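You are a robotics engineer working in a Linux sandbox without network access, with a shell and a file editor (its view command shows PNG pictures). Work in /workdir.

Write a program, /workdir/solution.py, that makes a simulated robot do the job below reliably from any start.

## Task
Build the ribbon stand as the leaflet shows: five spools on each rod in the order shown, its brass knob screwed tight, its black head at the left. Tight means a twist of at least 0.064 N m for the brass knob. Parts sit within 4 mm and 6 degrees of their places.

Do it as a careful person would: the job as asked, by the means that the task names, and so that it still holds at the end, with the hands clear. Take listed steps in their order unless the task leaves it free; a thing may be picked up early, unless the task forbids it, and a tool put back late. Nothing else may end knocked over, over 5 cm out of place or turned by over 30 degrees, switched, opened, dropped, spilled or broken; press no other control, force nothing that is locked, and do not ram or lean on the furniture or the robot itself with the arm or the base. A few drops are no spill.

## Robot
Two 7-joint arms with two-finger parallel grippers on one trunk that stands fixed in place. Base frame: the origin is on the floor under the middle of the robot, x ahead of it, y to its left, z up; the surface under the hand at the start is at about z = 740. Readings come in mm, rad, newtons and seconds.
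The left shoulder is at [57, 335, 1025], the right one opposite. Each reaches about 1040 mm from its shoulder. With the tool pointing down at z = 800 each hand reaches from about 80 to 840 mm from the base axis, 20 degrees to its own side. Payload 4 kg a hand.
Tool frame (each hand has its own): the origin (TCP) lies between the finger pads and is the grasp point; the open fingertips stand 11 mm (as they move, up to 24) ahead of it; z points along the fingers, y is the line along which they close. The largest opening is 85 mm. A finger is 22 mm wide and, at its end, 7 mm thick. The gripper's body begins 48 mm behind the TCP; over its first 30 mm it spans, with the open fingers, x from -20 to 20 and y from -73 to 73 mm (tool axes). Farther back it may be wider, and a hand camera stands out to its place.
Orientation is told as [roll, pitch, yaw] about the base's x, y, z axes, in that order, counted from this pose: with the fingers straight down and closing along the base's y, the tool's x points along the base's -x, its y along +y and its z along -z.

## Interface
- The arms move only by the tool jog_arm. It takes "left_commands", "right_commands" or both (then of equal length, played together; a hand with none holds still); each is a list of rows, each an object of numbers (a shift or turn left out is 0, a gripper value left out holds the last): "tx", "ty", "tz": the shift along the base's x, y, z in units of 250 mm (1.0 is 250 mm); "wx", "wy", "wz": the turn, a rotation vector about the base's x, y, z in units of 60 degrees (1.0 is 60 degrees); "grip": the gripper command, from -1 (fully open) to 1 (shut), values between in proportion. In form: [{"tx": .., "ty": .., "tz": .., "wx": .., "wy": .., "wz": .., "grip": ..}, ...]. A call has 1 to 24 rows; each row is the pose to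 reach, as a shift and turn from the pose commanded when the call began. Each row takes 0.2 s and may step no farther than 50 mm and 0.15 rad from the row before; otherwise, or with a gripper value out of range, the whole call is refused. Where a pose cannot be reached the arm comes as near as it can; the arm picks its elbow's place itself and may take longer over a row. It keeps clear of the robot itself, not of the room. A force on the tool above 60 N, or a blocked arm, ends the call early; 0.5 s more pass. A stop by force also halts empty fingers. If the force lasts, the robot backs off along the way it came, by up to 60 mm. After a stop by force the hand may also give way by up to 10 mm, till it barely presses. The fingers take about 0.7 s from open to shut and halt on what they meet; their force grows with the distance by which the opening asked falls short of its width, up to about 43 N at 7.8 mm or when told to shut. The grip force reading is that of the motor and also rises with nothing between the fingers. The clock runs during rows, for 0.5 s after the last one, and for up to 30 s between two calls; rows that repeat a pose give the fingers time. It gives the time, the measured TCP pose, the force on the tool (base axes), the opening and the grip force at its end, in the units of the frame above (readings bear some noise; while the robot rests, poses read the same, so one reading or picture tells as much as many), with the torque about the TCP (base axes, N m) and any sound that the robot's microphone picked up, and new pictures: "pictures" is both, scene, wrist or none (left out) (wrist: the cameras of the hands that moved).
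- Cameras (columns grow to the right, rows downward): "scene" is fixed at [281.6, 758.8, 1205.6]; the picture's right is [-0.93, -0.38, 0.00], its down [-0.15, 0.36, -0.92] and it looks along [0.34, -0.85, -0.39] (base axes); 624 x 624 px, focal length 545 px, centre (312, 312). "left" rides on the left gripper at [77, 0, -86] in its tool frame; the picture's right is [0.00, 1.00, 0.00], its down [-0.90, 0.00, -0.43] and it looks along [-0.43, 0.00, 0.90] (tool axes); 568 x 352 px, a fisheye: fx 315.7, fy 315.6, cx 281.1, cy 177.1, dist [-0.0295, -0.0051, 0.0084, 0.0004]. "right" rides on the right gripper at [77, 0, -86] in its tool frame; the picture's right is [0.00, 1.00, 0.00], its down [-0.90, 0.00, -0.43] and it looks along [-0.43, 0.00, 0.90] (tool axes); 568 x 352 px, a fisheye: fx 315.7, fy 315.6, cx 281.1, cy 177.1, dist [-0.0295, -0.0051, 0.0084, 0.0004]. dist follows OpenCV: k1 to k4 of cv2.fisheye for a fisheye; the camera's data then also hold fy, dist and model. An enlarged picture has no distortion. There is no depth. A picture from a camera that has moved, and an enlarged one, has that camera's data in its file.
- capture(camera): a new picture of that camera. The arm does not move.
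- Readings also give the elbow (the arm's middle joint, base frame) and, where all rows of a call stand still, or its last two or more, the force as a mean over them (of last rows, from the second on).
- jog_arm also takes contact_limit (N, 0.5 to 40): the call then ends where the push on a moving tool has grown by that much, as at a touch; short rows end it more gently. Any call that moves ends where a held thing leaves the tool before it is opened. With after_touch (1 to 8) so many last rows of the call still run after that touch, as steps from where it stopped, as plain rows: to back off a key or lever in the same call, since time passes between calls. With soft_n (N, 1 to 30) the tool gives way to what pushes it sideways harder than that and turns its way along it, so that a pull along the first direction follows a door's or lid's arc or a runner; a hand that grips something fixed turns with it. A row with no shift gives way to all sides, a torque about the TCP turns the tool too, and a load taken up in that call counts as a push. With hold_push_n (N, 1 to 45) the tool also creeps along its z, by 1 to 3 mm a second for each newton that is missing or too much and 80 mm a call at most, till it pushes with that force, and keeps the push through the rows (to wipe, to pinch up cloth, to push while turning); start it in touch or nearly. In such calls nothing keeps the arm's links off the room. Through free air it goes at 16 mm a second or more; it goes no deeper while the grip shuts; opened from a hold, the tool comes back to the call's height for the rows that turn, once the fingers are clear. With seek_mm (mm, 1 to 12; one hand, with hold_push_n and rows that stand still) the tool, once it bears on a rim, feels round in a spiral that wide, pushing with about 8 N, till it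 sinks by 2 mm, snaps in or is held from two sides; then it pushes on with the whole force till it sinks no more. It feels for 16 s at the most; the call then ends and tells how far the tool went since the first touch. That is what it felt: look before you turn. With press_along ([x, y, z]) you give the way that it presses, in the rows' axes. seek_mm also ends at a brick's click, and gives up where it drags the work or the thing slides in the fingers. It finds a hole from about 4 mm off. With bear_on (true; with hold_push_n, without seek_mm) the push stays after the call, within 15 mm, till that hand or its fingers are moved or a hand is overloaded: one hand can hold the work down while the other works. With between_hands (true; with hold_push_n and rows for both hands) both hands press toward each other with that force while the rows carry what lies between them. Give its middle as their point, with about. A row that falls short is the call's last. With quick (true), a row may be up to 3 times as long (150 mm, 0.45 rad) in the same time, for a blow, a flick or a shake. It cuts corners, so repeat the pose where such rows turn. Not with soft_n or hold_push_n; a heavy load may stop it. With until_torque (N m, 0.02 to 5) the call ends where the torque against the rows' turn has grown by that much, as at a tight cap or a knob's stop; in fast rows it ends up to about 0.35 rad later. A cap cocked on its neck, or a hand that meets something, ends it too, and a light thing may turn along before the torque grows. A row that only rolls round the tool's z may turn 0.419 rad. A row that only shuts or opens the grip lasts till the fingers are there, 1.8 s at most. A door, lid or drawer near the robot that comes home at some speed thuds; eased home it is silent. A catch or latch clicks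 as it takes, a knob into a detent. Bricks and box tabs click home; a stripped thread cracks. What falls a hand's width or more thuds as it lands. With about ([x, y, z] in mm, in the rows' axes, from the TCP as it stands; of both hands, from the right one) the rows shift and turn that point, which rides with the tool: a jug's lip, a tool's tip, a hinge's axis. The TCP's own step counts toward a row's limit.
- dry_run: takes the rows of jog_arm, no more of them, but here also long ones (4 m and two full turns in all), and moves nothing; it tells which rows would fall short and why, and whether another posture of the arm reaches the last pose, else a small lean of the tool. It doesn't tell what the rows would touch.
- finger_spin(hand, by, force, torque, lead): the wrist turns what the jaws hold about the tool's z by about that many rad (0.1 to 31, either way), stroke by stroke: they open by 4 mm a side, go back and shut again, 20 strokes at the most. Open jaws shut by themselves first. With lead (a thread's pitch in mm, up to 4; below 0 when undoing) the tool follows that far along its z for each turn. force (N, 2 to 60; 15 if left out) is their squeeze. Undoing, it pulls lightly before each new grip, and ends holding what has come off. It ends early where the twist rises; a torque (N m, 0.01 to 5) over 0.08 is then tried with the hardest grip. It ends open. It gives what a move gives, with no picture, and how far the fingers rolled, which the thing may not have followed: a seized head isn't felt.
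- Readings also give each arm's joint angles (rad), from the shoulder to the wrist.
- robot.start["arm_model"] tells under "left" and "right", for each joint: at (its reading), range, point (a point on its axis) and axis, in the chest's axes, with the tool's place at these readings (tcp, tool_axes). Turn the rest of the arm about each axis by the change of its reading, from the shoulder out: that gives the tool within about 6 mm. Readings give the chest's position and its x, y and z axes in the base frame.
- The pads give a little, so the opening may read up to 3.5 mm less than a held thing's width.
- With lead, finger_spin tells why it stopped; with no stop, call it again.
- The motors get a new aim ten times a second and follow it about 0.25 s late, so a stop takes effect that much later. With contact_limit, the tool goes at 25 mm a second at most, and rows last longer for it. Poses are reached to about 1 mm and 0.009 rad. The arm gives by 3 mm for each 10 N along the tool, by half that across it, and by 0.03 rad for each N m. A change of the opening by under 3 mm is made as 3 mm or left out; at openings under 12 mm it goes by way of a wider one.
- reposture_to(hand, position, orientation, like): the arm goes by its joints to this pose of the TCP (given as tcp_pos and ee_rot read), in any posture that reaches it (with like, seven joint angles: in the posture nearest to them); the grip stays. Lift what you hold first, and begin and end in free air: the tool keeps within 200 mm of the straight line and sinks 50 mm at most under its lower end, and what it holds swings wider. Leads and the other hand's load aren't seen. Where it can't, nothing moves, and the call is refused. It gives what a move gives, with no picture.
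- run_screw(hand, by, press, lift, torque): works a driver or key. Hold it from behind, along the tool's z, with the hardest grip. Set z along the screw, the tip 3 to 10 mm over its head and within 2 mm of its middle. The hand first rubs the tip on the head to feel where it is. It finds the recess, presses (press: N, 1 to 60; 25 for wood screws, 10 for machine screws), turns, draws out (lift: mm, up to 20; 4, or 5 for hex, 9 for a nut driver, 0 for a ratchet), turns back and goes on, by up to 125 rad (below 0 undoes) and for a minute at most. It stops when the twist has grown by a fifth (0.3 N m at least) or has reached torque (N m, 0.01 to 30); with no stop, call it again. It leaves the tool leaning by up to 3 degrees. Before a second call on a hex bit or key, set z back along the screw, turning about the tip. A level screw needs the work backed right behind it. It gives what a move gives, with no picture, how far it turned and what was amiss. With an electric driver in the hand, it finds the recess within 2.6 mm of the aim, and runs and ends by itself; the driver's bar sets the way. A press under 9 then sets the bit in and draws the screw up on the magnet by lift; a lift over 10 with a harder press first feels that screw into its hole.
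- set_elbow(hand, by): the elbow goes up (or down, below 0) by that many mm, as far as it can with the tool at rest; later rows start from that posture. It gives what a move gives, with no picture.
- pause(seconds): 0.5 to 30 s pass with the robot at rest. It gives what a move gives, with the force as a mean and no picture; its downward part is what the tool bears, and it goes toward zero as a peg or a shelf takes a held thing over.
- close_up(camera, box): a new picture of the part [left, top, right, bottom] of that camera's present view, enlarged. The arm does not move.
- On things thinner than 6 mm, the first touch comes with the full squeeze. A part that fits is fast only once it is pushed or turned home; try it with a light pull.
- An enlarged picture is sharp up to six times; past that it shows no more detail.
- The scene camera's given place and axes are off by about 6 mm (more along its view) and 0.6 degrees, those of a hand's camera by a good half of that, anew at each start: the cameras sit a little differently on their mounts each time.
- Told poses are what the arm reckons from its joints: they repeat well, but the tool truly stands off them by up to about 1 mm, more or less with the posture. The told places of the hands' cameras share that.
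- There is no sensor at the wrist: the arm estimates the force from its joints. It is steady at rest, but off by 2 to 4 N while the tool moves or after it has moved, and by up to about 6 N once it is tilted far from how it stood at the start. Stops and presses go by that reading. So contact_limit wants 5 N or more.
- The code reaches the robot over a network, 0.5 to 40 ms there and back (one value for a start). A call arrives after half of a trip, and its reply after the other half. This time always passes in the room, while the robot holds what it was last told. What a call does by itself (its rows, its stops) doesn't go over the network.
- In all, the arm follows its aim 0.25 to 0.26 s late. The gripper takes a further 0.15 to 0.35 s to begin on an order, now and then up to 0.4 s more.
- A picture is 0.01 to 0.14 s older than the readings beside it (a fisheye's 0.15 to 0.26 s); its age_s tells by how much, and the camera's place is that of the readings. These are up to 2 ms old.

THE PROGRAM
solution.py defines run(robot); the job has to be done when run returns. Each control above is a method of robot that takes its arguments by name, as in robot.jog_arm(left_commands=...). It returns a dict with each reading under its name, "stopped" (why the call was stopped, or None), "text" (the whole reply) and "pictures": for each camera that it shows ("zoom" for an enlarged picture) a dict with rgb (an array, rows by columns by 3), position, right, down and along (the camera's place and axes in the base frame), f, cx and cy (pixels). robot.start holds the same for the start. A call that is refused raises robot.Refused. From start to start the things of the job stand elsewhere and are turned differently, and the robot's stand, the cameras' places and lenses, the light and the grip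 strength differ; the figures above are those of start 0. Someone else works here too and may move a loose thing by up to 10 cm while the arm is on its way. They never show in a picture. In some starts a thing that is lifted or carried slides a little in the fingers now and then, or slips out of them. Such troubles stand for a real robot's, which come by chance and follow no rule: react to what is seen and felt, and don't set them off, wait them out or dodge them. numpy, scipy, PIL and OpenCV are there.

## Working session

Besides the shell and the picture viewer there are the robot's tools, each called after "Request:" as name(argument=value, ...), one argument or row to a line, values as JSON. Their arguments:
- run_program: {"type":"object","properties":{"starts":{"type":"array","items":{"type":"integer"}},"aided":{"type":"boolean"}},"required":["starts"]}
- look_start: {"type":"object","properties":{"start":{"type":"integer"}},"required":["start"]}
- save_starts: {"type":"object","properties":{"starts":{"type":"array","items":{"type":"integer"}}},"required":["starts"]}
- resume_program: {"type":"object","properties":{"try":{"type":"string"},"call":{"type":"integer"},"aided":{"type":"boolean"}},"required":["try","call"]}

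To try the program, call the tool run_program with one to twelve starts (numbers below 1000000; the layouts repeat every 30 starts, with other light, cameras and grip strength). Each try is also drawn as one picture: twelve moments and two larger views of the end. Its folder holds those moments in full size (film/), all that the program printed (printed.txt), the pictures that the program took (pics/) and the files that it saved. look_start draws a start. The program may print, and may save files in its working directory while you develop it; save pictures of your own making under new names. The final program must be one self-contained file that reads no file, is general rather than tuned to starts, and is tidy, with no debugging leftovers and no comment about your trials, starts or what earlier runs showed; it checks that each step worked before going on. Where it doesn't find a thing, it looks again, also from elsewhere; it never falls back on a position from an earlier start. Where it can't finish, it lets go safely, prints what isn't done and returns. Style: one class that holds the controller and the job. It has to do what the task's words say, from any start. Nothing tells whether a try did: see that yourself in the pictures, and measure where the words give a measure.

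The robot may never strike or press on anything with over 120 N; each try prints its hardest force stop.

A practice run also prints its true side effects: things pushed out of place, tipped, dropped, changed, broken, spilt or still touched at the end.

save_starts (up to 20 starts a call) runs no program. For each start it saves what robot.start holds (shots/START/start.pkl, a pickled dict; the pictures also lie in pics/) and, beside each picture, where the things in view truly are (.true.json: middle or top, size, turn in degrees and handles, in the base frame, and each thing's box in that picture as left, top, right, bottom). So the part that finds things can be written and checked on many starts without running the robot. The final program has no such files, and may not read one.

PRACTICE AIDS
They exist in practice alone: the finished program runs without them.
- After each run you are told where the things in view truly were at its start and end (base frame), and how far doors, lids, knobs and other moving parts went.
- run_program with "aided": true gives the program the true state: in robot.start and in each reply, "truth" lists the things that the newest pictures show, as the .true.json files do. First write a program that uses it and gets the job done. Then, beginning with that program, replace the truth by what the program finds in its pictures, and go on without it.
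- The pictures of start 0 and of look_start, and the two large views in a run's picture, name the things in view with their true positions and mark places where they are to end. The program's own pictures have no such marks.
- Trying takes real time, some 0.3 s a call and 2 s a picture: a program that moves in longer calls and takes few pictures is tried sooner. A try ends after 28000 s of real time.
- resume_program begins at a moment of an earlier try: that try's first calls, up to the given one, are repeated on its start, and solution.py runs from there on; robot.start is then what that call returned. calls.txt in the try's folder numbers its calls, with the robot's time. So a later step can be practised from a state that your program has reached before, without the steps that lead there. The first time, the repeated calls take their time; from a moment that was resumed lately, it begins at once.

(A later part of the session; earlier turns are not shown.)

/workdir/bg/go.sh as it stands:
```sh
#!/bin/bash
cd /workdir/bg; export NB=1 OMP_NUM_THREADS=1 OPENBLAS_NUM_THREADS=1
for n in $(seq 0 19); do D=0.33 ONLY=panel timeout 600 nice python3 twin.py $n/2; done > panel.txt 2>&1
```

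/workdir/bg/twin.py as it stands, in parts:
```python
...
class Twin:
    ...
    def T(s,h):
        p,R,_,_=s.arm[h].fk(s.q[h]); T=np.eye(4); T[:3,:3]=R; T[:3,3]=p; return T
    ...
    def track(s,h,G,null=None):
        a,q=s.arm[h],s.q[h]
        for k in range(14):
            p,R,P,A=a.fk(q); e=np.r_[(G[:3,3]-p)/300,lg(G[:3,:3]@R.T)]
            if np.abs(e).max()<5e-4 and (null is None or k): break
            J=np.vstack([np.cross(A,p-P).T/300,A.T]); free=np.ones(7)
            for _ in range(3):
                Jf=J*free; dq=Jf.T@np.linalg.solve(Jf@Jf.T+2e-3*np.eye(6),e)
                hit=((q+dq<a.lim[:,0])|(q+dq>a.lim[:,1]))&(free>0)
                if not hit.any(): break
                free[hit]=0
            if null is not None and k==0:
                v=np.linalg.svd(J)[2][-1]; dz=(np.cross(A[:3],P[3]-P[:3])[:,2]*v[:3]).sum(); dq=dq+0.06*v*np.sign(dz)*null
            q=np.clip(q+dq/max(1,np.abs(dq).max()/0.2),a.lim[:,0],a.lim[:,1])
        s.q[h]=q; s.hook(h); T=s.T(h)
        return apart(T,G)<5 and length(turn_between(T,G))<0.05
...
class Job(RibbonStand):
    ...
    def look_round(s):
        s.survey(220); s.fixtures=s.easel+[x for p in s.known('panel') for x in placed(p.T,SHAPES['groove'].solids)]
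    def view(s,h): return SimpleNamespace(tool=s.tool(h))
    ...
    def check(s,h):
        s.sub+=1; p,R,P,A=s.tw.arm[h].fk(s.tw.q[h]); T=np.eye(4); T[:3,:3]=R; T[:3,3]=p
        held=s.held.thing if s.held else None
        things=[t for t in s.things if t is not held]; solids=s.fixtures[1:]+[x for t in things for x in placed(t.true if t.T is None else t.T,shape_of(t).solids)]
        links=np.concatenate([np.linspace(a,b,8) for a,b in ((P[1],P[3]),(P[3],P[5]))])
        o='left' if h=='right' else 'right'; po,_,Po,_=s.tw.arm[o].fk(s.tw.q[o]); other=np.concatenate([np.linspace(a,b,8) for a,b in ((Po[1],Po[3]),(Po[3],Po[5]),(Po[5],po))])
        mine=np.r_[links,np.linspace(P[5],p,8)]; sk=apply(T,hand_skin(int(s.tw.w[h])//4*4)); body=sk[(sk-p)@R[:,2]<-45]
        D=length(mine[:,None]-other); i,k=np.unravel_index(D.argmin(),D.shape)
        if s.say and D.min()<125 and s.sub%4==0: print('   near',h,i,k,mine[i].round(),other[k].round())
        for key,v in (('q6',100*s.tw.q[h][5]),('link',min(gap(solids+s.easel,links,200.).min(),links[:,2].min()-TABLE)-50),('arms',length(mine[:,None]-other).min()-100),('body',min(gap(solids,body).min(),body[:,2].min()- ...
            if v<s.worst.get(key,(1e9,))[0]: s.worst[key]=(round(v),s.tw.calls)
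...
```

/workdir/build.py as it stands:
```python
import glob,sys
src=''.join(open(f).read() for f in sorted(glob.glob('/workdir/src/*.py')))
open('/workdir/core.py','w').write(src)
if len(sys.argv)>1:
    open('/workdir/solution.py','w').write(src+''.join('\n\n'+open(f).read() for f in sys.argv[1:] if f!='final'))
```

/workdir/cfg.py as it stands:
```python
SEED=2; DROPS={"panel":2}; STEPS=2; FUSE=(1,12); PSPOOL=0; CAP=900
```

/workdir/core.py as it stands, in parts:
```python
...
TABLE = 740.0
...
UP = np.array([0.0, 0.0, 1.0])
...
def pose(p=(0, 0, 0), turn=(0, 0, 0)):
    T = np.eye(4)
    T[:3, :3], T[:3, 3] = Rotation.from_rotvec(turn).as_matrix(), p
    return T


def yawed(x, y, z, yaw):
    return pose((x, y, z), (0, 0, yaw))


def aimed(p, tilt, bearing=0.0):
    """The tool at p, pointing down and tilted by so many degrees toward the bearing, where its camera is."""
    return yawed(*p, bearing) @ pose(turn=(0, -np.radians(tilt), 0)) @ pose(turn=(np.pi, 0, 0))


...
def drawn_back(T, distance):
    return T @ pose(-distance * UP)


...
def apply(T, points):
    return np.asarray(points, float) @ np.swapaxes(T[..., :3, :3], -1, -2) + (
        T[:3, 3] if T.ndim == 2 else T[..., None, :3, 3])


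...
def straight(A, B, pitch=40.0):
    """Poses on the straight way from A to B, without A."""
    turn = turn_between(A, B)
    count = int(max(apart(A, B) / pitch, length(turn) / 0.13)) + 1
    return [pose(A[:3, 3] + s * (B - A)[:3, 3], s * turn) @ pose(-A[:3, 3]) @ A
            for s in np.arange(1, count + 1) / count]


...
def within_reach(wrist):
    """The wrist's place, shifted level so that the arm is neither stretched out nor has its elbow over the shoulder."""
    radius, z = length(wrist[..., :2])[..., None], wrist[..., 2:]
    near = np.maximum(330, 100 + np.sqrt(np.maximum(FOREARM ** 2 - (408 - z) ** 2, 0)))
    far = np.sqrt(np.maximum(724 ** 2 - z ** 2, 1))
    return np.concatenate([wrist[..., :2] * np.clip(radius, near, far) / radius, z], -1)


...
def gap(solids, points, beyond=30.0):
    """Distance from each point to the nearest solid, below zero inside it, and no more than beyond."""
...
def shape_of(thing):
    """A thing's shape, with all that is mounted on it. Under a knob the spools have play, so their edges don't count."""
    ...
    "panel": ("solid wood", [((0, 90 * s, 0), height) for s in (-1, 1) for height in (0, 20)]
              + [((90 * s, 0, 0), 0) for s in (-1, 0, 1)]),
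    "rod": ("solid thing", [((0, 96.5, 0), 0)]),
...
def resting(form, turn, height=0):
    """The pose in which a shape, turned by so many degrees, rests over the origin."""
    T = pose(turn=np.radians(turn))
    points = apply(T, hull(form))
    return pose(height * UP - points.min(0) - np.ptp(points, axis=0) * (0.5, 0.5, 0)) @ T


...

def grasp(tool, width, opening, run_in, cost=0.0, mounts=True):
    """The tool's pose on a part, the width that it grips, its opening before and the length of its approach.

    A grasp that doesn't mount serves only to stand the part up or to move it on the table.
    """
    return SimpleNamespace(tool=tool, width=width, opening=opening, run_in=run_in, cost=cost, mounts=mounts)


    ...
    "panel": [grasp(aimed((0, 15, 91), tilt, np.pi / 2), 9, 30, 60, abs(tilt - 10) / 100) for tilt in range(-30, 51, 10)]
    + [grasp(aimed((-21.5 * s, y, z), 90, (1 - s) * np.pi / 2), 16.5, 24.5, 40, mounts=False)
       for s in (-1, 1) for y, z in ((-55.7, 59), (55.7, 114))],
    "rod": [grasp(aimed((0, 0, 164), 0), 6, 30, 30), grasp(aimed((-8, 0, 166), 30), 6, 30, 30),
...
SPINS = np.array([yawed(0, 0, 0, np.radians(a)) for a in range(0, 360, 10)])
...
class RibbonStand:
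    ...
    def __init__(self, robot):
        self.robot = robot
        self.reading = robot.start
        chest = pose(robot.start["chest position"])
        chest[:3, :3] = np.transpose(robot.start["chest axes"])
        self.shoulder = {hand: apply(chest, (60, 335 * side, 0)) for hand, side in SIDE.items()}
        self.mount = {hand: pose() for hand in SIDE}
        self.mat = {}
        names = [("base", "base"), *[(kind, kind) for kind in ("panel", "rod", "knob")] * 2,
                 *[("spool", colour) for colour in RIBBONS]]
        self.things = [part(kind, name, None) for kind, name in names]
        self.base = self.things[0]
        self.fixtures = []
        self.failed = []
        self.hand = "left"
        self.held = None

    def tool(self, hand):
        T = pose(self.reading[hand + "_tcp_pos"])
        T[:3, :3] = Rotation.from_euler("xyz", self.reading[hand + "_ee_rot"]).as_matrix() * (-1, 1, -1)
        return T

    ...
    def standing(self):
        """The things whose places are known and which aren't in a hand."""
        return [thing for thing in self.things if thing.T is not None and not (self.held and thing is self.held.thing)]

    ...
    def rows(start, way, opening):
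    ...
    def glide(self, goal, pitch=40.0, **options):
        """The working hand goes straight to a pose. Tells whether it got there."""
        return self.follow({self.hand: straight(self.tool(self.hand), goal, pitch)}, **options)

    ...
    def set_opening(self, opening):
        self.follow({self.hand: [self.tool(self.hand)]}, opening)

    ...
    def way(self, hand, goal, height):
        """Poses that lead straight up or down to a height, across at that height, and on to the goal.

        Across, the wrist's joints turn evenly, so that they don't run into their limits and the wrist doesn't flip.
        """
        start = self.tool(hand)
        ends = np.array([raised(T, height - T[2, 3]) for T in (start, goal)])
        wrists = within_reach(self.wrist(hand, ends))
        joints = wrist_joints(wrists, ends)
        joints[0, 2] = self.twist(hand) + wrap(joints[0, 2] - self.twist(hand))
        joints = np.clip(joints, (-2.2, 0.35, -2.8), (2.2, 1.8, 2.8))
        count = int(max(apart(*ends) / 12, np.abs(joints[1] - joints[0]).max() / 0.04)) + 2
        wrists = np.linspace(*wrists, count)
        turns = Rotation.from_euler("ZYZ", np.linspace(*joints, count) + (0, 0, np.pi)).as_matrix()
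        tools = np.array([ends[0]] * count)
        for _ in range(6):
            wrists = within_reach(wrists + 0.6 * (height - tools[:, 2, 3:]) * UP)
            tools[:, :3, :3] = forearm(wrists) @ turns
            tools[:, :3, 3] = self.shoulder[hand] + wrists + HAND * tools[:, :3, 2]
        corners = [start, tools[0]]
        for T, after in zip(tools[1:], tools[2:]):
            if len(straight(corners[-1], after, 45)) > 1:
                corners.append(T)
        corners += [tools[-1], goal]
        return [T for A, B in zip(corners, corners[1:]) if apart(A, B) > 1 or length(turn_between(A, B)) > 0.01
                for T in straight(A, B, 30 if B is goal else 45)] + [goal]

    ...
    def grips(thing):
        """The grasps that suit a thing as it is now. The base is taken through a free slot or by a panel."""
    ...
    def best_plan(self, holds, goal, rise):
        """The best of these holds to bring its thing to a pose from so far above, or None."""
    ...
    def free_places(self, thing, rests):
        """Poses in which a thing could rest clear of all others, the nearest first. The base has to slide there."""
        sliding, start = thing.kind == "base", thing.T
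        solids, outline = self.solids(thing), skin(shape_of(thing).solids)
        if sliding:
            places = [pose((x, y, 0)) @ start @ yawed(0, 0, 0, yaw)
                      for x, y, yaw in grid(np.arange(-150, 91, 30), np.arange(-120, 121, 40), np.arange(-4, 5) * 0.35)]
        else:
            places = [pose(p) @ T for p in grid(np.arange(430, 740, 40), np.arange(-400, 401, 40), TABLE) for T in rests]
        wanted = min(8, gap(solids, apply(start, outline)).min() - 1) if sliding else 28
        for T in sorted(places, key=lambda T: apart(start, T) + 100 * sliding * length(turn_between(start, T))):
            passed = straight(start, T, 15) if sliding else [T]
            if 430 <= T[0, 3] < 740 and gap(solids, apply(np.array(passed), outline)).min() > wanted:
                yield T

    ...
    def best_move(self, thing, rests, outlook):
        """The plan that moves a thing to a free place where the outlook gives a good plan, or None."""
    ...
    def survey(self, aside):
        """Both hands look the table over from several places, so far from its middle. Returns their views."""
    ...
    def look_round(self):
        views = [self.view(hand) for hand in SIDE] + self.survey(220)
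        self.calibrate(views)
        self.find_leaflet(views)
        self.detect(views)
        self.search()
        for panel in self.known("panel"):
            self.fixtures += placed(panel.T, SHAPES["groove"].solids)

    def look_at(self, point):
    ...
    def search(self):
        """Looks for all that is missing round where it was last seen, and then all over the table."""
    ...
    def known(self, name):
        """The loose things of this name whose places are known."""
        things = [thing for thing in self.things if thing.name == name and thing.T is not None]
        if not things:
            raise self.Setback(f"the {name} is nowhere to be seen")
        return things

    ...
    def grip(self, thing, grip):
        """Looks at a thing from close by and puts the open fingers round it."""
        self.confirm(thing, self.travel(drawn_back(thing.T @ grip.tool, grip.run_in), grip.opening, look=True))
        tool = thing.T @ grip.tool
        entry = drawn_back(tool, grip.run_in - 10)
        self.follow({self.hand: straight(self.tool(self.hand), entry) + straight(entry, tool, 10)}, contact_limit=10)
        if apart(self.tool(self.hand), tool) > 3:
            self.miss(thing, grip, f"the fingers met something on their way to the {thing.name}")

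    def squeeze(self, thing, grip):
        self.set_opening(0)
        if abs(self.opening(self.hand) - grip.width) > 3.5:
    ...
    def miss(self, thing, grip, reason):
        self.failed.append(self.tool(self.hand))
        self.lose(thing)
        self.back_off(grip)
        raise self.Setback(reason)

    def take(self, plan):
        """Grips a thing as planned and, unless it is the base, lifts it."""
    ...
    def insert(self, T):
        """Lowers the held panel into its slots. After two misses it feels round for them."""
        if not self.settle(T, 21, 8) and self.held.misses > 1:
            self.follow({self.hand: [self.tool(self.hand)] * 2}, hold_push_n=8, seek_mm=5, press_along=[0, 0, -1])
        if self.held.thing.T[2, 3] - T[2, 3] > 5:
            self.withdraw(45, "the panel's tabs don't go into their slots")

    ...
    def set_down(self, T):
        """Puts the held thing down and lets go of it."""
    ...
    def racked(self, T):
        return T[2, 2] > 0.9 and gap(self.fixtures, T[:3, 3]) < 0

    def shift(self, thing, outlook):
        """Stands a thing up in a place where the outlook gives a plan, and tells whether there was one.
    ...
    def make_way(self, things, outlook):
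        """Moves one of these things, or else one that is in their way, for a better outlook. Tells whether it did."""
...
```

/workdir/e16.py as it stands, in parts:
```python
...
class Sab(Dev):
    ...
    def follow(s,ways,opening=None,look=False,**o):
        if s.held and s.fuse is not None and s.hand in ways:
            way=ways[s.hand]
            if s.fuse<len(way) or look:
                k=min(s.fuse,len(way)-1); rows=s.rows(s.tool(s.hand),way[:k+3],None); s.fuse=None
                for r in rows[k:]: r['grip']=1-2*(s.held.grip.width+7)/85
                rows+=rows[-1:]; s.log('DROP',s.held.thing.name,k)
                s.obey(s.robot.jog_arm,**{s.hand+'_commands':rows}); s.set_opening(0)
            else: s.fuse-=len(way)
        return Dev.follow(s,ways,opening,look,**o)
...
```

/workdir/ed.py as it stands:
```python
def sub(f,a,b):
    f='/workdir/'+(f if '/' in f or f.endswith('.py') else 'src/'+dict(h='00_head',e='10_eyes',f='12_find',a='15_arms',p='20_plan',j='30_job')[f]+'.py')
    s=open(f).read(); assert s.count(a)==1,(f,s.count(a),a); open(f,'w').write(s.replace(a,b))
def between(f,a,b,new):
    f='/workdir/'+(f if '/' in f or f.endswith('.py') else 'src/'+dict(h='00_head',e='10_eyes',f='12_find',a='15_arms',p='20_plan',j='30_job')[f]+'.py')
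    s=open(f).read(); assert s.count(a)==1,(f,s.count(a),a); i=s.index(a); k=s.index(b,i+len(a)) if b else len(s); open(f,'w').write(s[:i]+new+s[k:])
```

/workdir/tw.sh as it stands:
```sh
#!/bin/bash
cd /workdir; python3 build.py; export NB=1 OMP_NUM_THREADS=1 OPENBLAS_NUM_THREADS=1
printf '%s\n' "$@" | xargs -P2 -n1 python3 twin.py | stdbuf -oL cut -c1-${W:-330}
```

View /workdir/v/a.png

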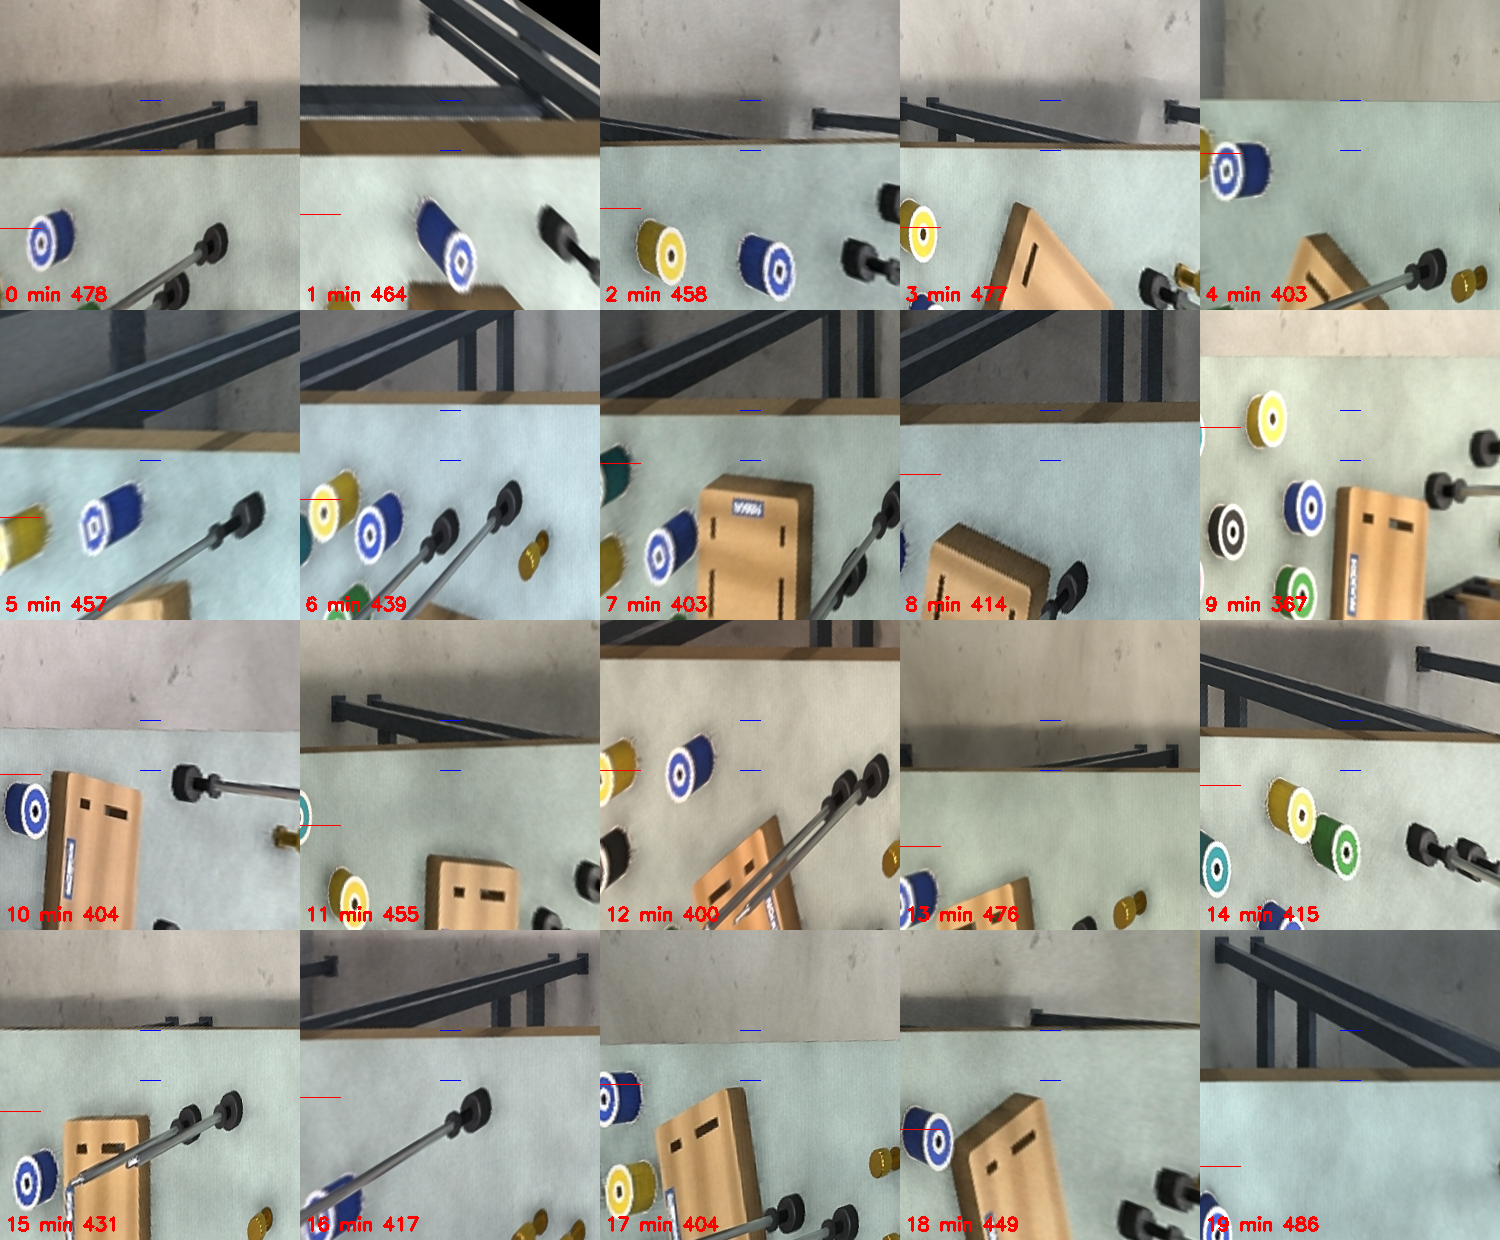

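```bash
cd /workdir && cat bg/panel.txt | cut -c1-200 | grep -e NOWAY -e '\[' ; cat > /tmp/e.py <<'EOF'
import sys; sys.path.insert(0,'/workdir')
from ed import *
sub('h','''        self.failed = []
''','''        self.failed = []
        self.front = 450.0
''')
sub('j','''        self.search()
        for panel in self.known("panel"):
''','''        self.search()
        self.front = min((thing.T[0, 3] for thing in self.standing()), default=self.front)
        for panel in self.known("panel"):
''')
sub('p','''        """Poses in which a thing could rest clear of all others, the nearest first. The base has to slide there."""
''','''        """Poses in which a thing could rest clear of all others, the nearest first. The base has to slide there.

        The table is taken to reach little farther to the front than the foremost part stood at the start.
        """
''')
sub('p','''np.arange(430, 740, 40)''','''np.arange(420, 741, 40)''')
sub('p','''            if 430 <= T[0, 3] < 740 and gap(solids, apply(np.array(passed), outline)).min() > wanted:
''','''            inside = apply(T, outline)[:, 0].min() > self.front - (70 if sliding else 30) and T[0, 3] < 741
            if inside and gap(solids, apply(np.array(passed), outline)).min() > wanted:
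''')
sub('a','''        Across, the wrist's joints turn evenly, so that they don't run into their limits and the wrist doesn't flip.
''','''        Across, the wrist's joints turn evenly, so that they don't run into their limits and the wrist doesn't flip,
        and the fingers stay over the table.
''')
sub('a','''        tools = np.array([ends[0]] * count)
        for _ in range(6):
            wrists = within_reach(wrists + 0.6 * (height - tools[:, 2, 3:]) * UP)
''','''        tools, front = np.array([ends[0]] * count), min(self.front, *ends[:, 0, 3])
        for _ in range(6):
            short = np.c_[np.maximum(front - tools[:, 0, 3], 0), np.zeros(count), height - tools[:, 2, 3]]
            wrists = within_reach(wrists + 0.6 * short)
''')
sub('h','''def grasp(tool, width, opening, run_in, cost=0.0, mounts=True):''','''def grasp(tool, width, opening, run_in, cost=0.0, mounts=True, feel=0):''')
sub('h','''    A grasp that doesn't mount serves only to stand the part up or to move it on the table.
    """
    return SimpleNamespace(tool=tool, width=width, opening=opening, run_in=run_in, cost=cost, mounts=mounts)''','''    A grasp that doesn't mount serves only to stand the part up or to move it on the table. For a flat part the
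    fingers feel their way on by so many mm, down to what it lies on.
    """
    return SimpleNamespace(tool=tool, width=width, opening=opening, run_in=run_in, cost=cost, mounts=mounts, feel=feel)''')
sub('h','''    + [grasp(aimed((-21.5 * s, y, z), 90, (1 - s) * np.pi / 2), 16.5, 24.5, 40, mounts=False)
''','''    + [grasp(aimed((0, y, z), tilt, np.pi / 2), 9, 30, 60, mounts=False)
       for y, z, tilt in ((-52, 35, 55), (-55, 35, 75), (52, 80, -45), (55, 80, -65))]
    + [grasp(aimed((-25 * s, y, z), 90, (1 - s) * np.pi / 2), 16.5, 24.5, 40, mounts=False, feel=8)
''')
sub('h','''              + [((90 * s, 0, 0), 0) for s in (-1, 0, 1)]),''','''              + [((90 * s, 0, 0), height) for s in (-1, 0, 1) for height in (0, 18)]),''')
sub('j','''            self.miss(thing, grip, f"the fingers met something on their way to the {thing.name}")
''','''            self.miss(thing, grip, f"the fingers met something on their way to the {thing.name}")
        if grip.feel:
            self.glide(drawn_back(tool, -grip.feel), 2, contact_limit=6)
''')
sub('twin.py','''s.survey(220); s.fixtures''','''s.survey(220); s.front=min(t.T[0,3] for t in s.things); s.fixtures''')
sub('twin.py','''        s.q[h]=q; s.hook(h); T=s.T(h)''','''        s.q[h]=q; s.hook(h); T=s.T(h)''')
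sub('twin.py',''',('easel',gap(s.easel,sk,100.).min())):''',''',('easel',gap(s.easel,sk,100.).min()),('front',p[0]-s.front if held else 99)):''')
EOF
python3 /tmp/e.py; python3 build.py; pkill -f go.sh; pkill -f twin.py; W=260 ./tw.sh $(seq 0 19)
```

```text
 7/2 l DROP(pan4 420,125)  NOWAY(panel [420. 126. 804.])  | short 0 elb 1 rep 0 flips 0 q6 81@6 link 150@1 arms 262@1 body 19@6 easel 100@1 clock 36 t5
 9/2 l DROP(pan1 495,296)  pan:l0.8  pan:l0.0 l DROP(pan2 520,311)  NOWAY(panel [520. 311. 804.])  | short 0 elb 2 rep 0 flips 0 q6 73@45 link 79@29 arms 254@15 body 16@6 easel 100@1 clock 107 t4
11/2 l DROP(pan1 817,147)  NOWAY(panel [818. 147. 744.])  | short 0 elb 2 rep 0 flips 0 q6 54@8 link 150@1 arms 289@1 body 21@7 easel 100@1 clock 39 t10
12/2 l DROP(pan4 492,139)  NOWAY(panel [493. 139. 804.])  | short 0 elb 0 rep 0 flips 0 q6 83@7 link 150@1 arms 270@1 body 16@6 easel 100@1 clock 35 t3
18/2 r DROP(pan1 719,-93)  NOWAY(panel [720. -93. 744.])  | short 0 elb 0 rep 0 flips 0 q6 44@9 link 150@1 arms 287@13 body 25@10 easel 100@1 clock 35 t7
 0/None llrrrrrlrrrlrrlr | short 0 elb 28 rep 0 flips 0 q6 32@16 link 64@366 arms 209@249 body 16@30 easel 100@1 front -42@249 clock 760 t10
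 1/None  bas:l0.1 llrrrrrllrllrrll | short 0 elb 22 rep 0 flips 0 q6 43@224 link 99@222 arms 89@230 body 4@72 easel 63@247 front -78@52 clock 755 t13
 2/None llrrrrrlrrrlrrlr | short 0 elb 14 rep 0 flips 0 q6 35@261 link 67@178 arms 258@343 body 16@69 easel 56@252 front -27@226 clock 690 t9
 3/None  pan:r2.5  bas:l0.5 lrrrrrllrrlrrll | short 0 elb 16 rep 0 flips 0 q6 34@86 link 87@53 arms 145@70 body 7@257 easel 94@52 front 0@295 clock 749 t11
 4/None llllllllllllrrll | short 0 elb 9 rep 0 flips 0 q6 17@86 link 70@60 arms 119@90 body 11@208 easel 48@47 front -1@212 clock 706 t10
 5/None lrrrrrrllrrlrrll | short 0 elb 19 rep 0 flips 0 q6 49@58 link 51@180 arms 183@214 body 7@88 easel 100@1 front -2@219 clock 709 t10
 6/None llrrlllllrrlrrlr | short 0 elb 17 rep 0 flips 0 q6 33@192 link 67@69 arms 116@181 body 4@274 easel 22@34 front -38@57 clock 727 t11
 7/None llrrrrlllrrlrrll | short 0 elb 20 rep 0 flips 0 q6 27@92 link 80@91 arms 131@66 body 15@83 easel 70@30 front 1@94 clock 726 t10
 8/None rlrrrrrllrrlrrll | short 0 elb 20 rep 0 flips 0 q6 48@98 link 84@75 arms 124@236 body 6@97 easel 82@276 front 1@236 clock 752 t10
 9/None llrllllllllllllll | short 0 elb 14 rep 0 flips 0 q6 14@222 link 72@180 arms 135@254 body 5@179 easel 86@34 front -6@40 clock 712 t13
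10/None rrrrrrrllrrrrrll | short 0 elb 16 rep 0 flips 0 q6 37@18 link 51@175 arms 170@55 body 8@84 easel 100@1 front 0@277 clock 692 t9
11/None lrrrrrrlrrrlrrll | short 0 elb 13 rep 0 flips 0 q6 27@58 link 79@65 arms 130@196 body 9@245 easel 19@51 front 1@93 clock 685 t10
12/None llrrrrrlrrrlrrll | short 0 elb 21 rep 0 flips 0 q6 32@268 link 16@191 arms 240@218 body 17@222 easel 100@1 front -2@248 clock 754 t10
13/None llrrrrrllrrlrrll | short 0 elb 16 rep 0 flips 0 q6 60@19 link 92@184 arms 151@66 body 11@282 easel 92@47 front 0@66 clock 738 t11
14/None  pan:r2.5  bas:r0.5 lllllllllllrrll | short 0 elb 13 rep 0 flips 0 q6 29@104 link 85@49 arms 123@88 body 5@257 easel 65@62 front 0@77 clock 729 t12
15/None rrrrrrrllrrrrrrl | short 0 elb 19 rep 0 flips 0 q6 2@64 link 51@183 arms 24@44 body 4@225 easel 78@56 front -74@60 clock 735 t12
16/None  bas:r0.3 r bas:r0.1 lrrrrrllrllrrrr | short 0 elb 19 rep 0 flips 0 q6 51@224 link 41@202 arms 119@231 body 5@107 easel 71@69 front -51@255 clock 767 t16
17/None lrrrrrrllrrlrrll | short 0 elb 15 rep 0 flips 0 q6 37@281 link 74@53 arms 103@207 body 15@106 easel 100@1 front 0@282 clock 723 t10
18/None rrrrrrrllrrlrrll | short 0 elb 13 rep 0 flips 0 q6 45@22 link 84@185 arms 198@184 body 16@271 easel 100@1 front 1@216 clock 695 t10
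19/None  bas:r0.3 llrrrrrllrrlrrll | short 0 elb 18 rep 0 flips 0 q6 30@41 link 76@254 arms 169@62 body 13@235 easel 25@42 front 0@290 clock 737 t10
```

```bash
cd /workdir && D=0.33 ONLY=panel W=230 timeout 570 ./tw.sh 7/2 9/2 12/2 11/2 18/2 8/2 1/2 2/2
```

```text
 7/2 l DROP(pan4 420,125)  pan:r1.2  pan:l0.3 l DROP(pan1 625,-49)  pan:l0.6  pan:r0.6 rrrrrllllllrrll | short 0 elb 13 rep 0 flips 0 q6 33@257 link 57@78 arms 207@259 body 7@122 easel 69@112 front 0@331 clock 795 t15
12/2 l DROP(pan4 492,139)  NOWAY(panel [493. 139. 804.])  | short 0 elb 0 rep 0 flips 0 q6 83@7 link 150@1 arms 270@1 body 16@6 easel 100@1 front 99@1 clock 35 t3
 9/2 l DROP(pan1 495,296)  pan:l0.5  pan:l0.0 l DROP(pan2 520,311)  pan:l0.6  pan:l0.1 lrrlrlllllrrlll | short 0 elb 17 rep 0 flips 0 q6 32@266 link 64@267 arms 140@221 body 8@133 easel 80@102 front 2@252 clock 814 t19
18/2 r DROP(pan1 719,-93)  NOWAY(panel [720. -93. 744.])  | short 0 elb 0 rep 0 flips 0 q6 44@9 link 150@1 arms 287@13 body 25@10 easel 100@1 front 99@1 clock 35 t3
11/2 l DROP(pan1 817,147)  NOWAY(panel [818. 147. 744.])  | short 0 elb 2 rep 0 flips 0 q6 54@8 link 150@1 arms 289@1 body 21@7 easel 100@1 front 99@1 clock 39 t6
 8/2 r DROP(pan1 751,-144)  pan:r1.7  pan:r0.8 l DROP(pan0 713,-83)  pan:l1.4  pan:l1.0 rrrrrllrrlrrll | short 0 elb 21 rep 0 flips 0 q6 30@44 link 24@81 arms 100@265 body 5@44 easel 82@321 front 0@131 clock 837 t14
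 1/2  pan:r2.6  DROP(pan2 689,16)  pan:r1.0  pan:r0.7  bas:l0.3 l DROP(pan2 603,107)  pan:l0.9  pan:l0.1 rrrrrlllrllrrll | short 0 elb 19 rep 0 flips 0 q6 53@28 link 80@78 arms 87@286 body 13@136 easel 55@305 front -3@290 clock 85
 2/2  bas:l0.4 l DROP(pan0 544,345)  pan:l0.9  pan:l0.7 r DROP(pan2 827,197)  pan:l2.0  pan:r1.8 rrrrrlrrrlrrlr | short 1 elb 26 rep 0 flips 0 q6 -8@99 link 24@43 arms 171@86 body 14@187 easel 56@342 front -28@316 clock 884 t17
```

```bash
cd /workdir && cat > /tmp/e.py <<'EOF'
import sys; sys.path.insert(0,'/workdir')
from ed import *
between('h','''    + [grasp(aimed((-25 * s, y, z), 90''','''    "rod": [grasp(''','''    + [grasp(aimed((-25 * s, y, z), 90, (1 - s) * np.pi / 2) @ roll, width, width + 8, 40, mounts=False, feel=8)
       for s in (-1, 1) for y, z, width in ((-55.7, 59, 16.5), (55.7, 114, 16.5), (-38, -15, 20.5))
       for roll in (pose(), yawed(0, 0, 0, np.pi))],
''')
between('j','''    def shift(self''','''    def make_way(''','''    def shift(self, thing, outlook):
        """Stands a thing up in a place where the outlook gives a plan, and tells whether there was one.

        A fallen knob or panel that can't be stood up at once is first laid down in a way that allows it.
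        """
        def standing_up():
            holds, place = list(self.holds(thing, 40, self.grips(thing))), pose((*thing.T[:2, 3], TABLE))
            return next(filter(None, (self.best_plan(holds, place @ rest, 40) for rest in rests)), None)

        rests = SPINS[::3] @ pose(16 * UP) if thing.kind == "panel" else SPINS[:1]
        move = not self.racked(thing.T) and self.best_move(thing, rests, outlook)
        if not move and thing.kind in ("knob", "panel") and thing.T[2, 2] < 0.9:
            flat = resting(shape_of(thing), (0, -np.copysign(90, thing.T[2, 0]), 0))
            move = self.best_move(thing, SPINS[::3] @ flat, standing_up)
        if move:
            self.take(move)
            self.set_down(move.goal)
        return bool(move)

''')
EOF
python3 /tmp/e.py; D=0.33 ONLY=panel W=230 timeout 570 ./tw.sh 12/2 11/2 18/2 8/2
```

```text
12/2 l DROP(pan4 492,139)  NOWAY(panel [493. 139. 804.])  | short 0 elb 0 rep 0 flips 0 q6 83@7 link 150@1 arms 270@1 body 16@6 easel 100@1 front 99@1 clock 35 t3
11/2 l DROP(pan1 817,147)  NOWAY(panel [818. 147. 744.])  | short 0 elb 2 rep 0 flips 0 q6 54@8 link 150@1 arms 289@1 body 21@7 easel 100@1 front 99@1 clock 39 t6
18/2 r DROP(pan1 719,-93)  pan:r1.2  pan:r0.4 r DROP(pan3 685,-89)  pan:r0.5 rrrrrllrrlrrll | short 0 elb 20 rep 0 flips 0 q6 44@9 link 75@89 arms 198@226 body 7@31 easel 100@1 front 1@259 clock 789 t13
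 8/2 r DROP(pan1 751,-144)  pan:r1.7  pan:r0.8 l DROP(pan0 713,-83)  pan:l1.4  pan:l1.0 rrrrrllrrlrrll | short 0 elb 21 rep 0 flips 0 q6 30@44 link 24@81 arms 100@265 body 5@44 easel 82@321 front 0@131 clock 837 t14
```

```bash
cd /workdir && python3 - <<'EOF'
from ed import *
sub('e16.py',"r['grip']=1-2*(s.held.grip.width+7)/85","r['grip']=1-2*(s.held.grip.width+10)/85")
sub('e16.py',"rows+=rows[-1:]; s.log","rows+=rows[-1:]*4; s.log")
sub('e16.py',"s.set_opening(0)\n","s.set_opening(0); way=straight(s.tool(s.hand),way[min(k+3,len(way)-1)])+way[k+4:]; ways={s.hand:way}\n")
EOF
echo 'SEED=3; DROPS={"spool":3,"knob":1,"loaded rod":1}; STEPS=11; FUSE=(1,16); PSPOOL=0.7; CAP=1700' > cfg.py; python3 build.py dev.py e16.py cfg.py
```

```text
(no output)
```

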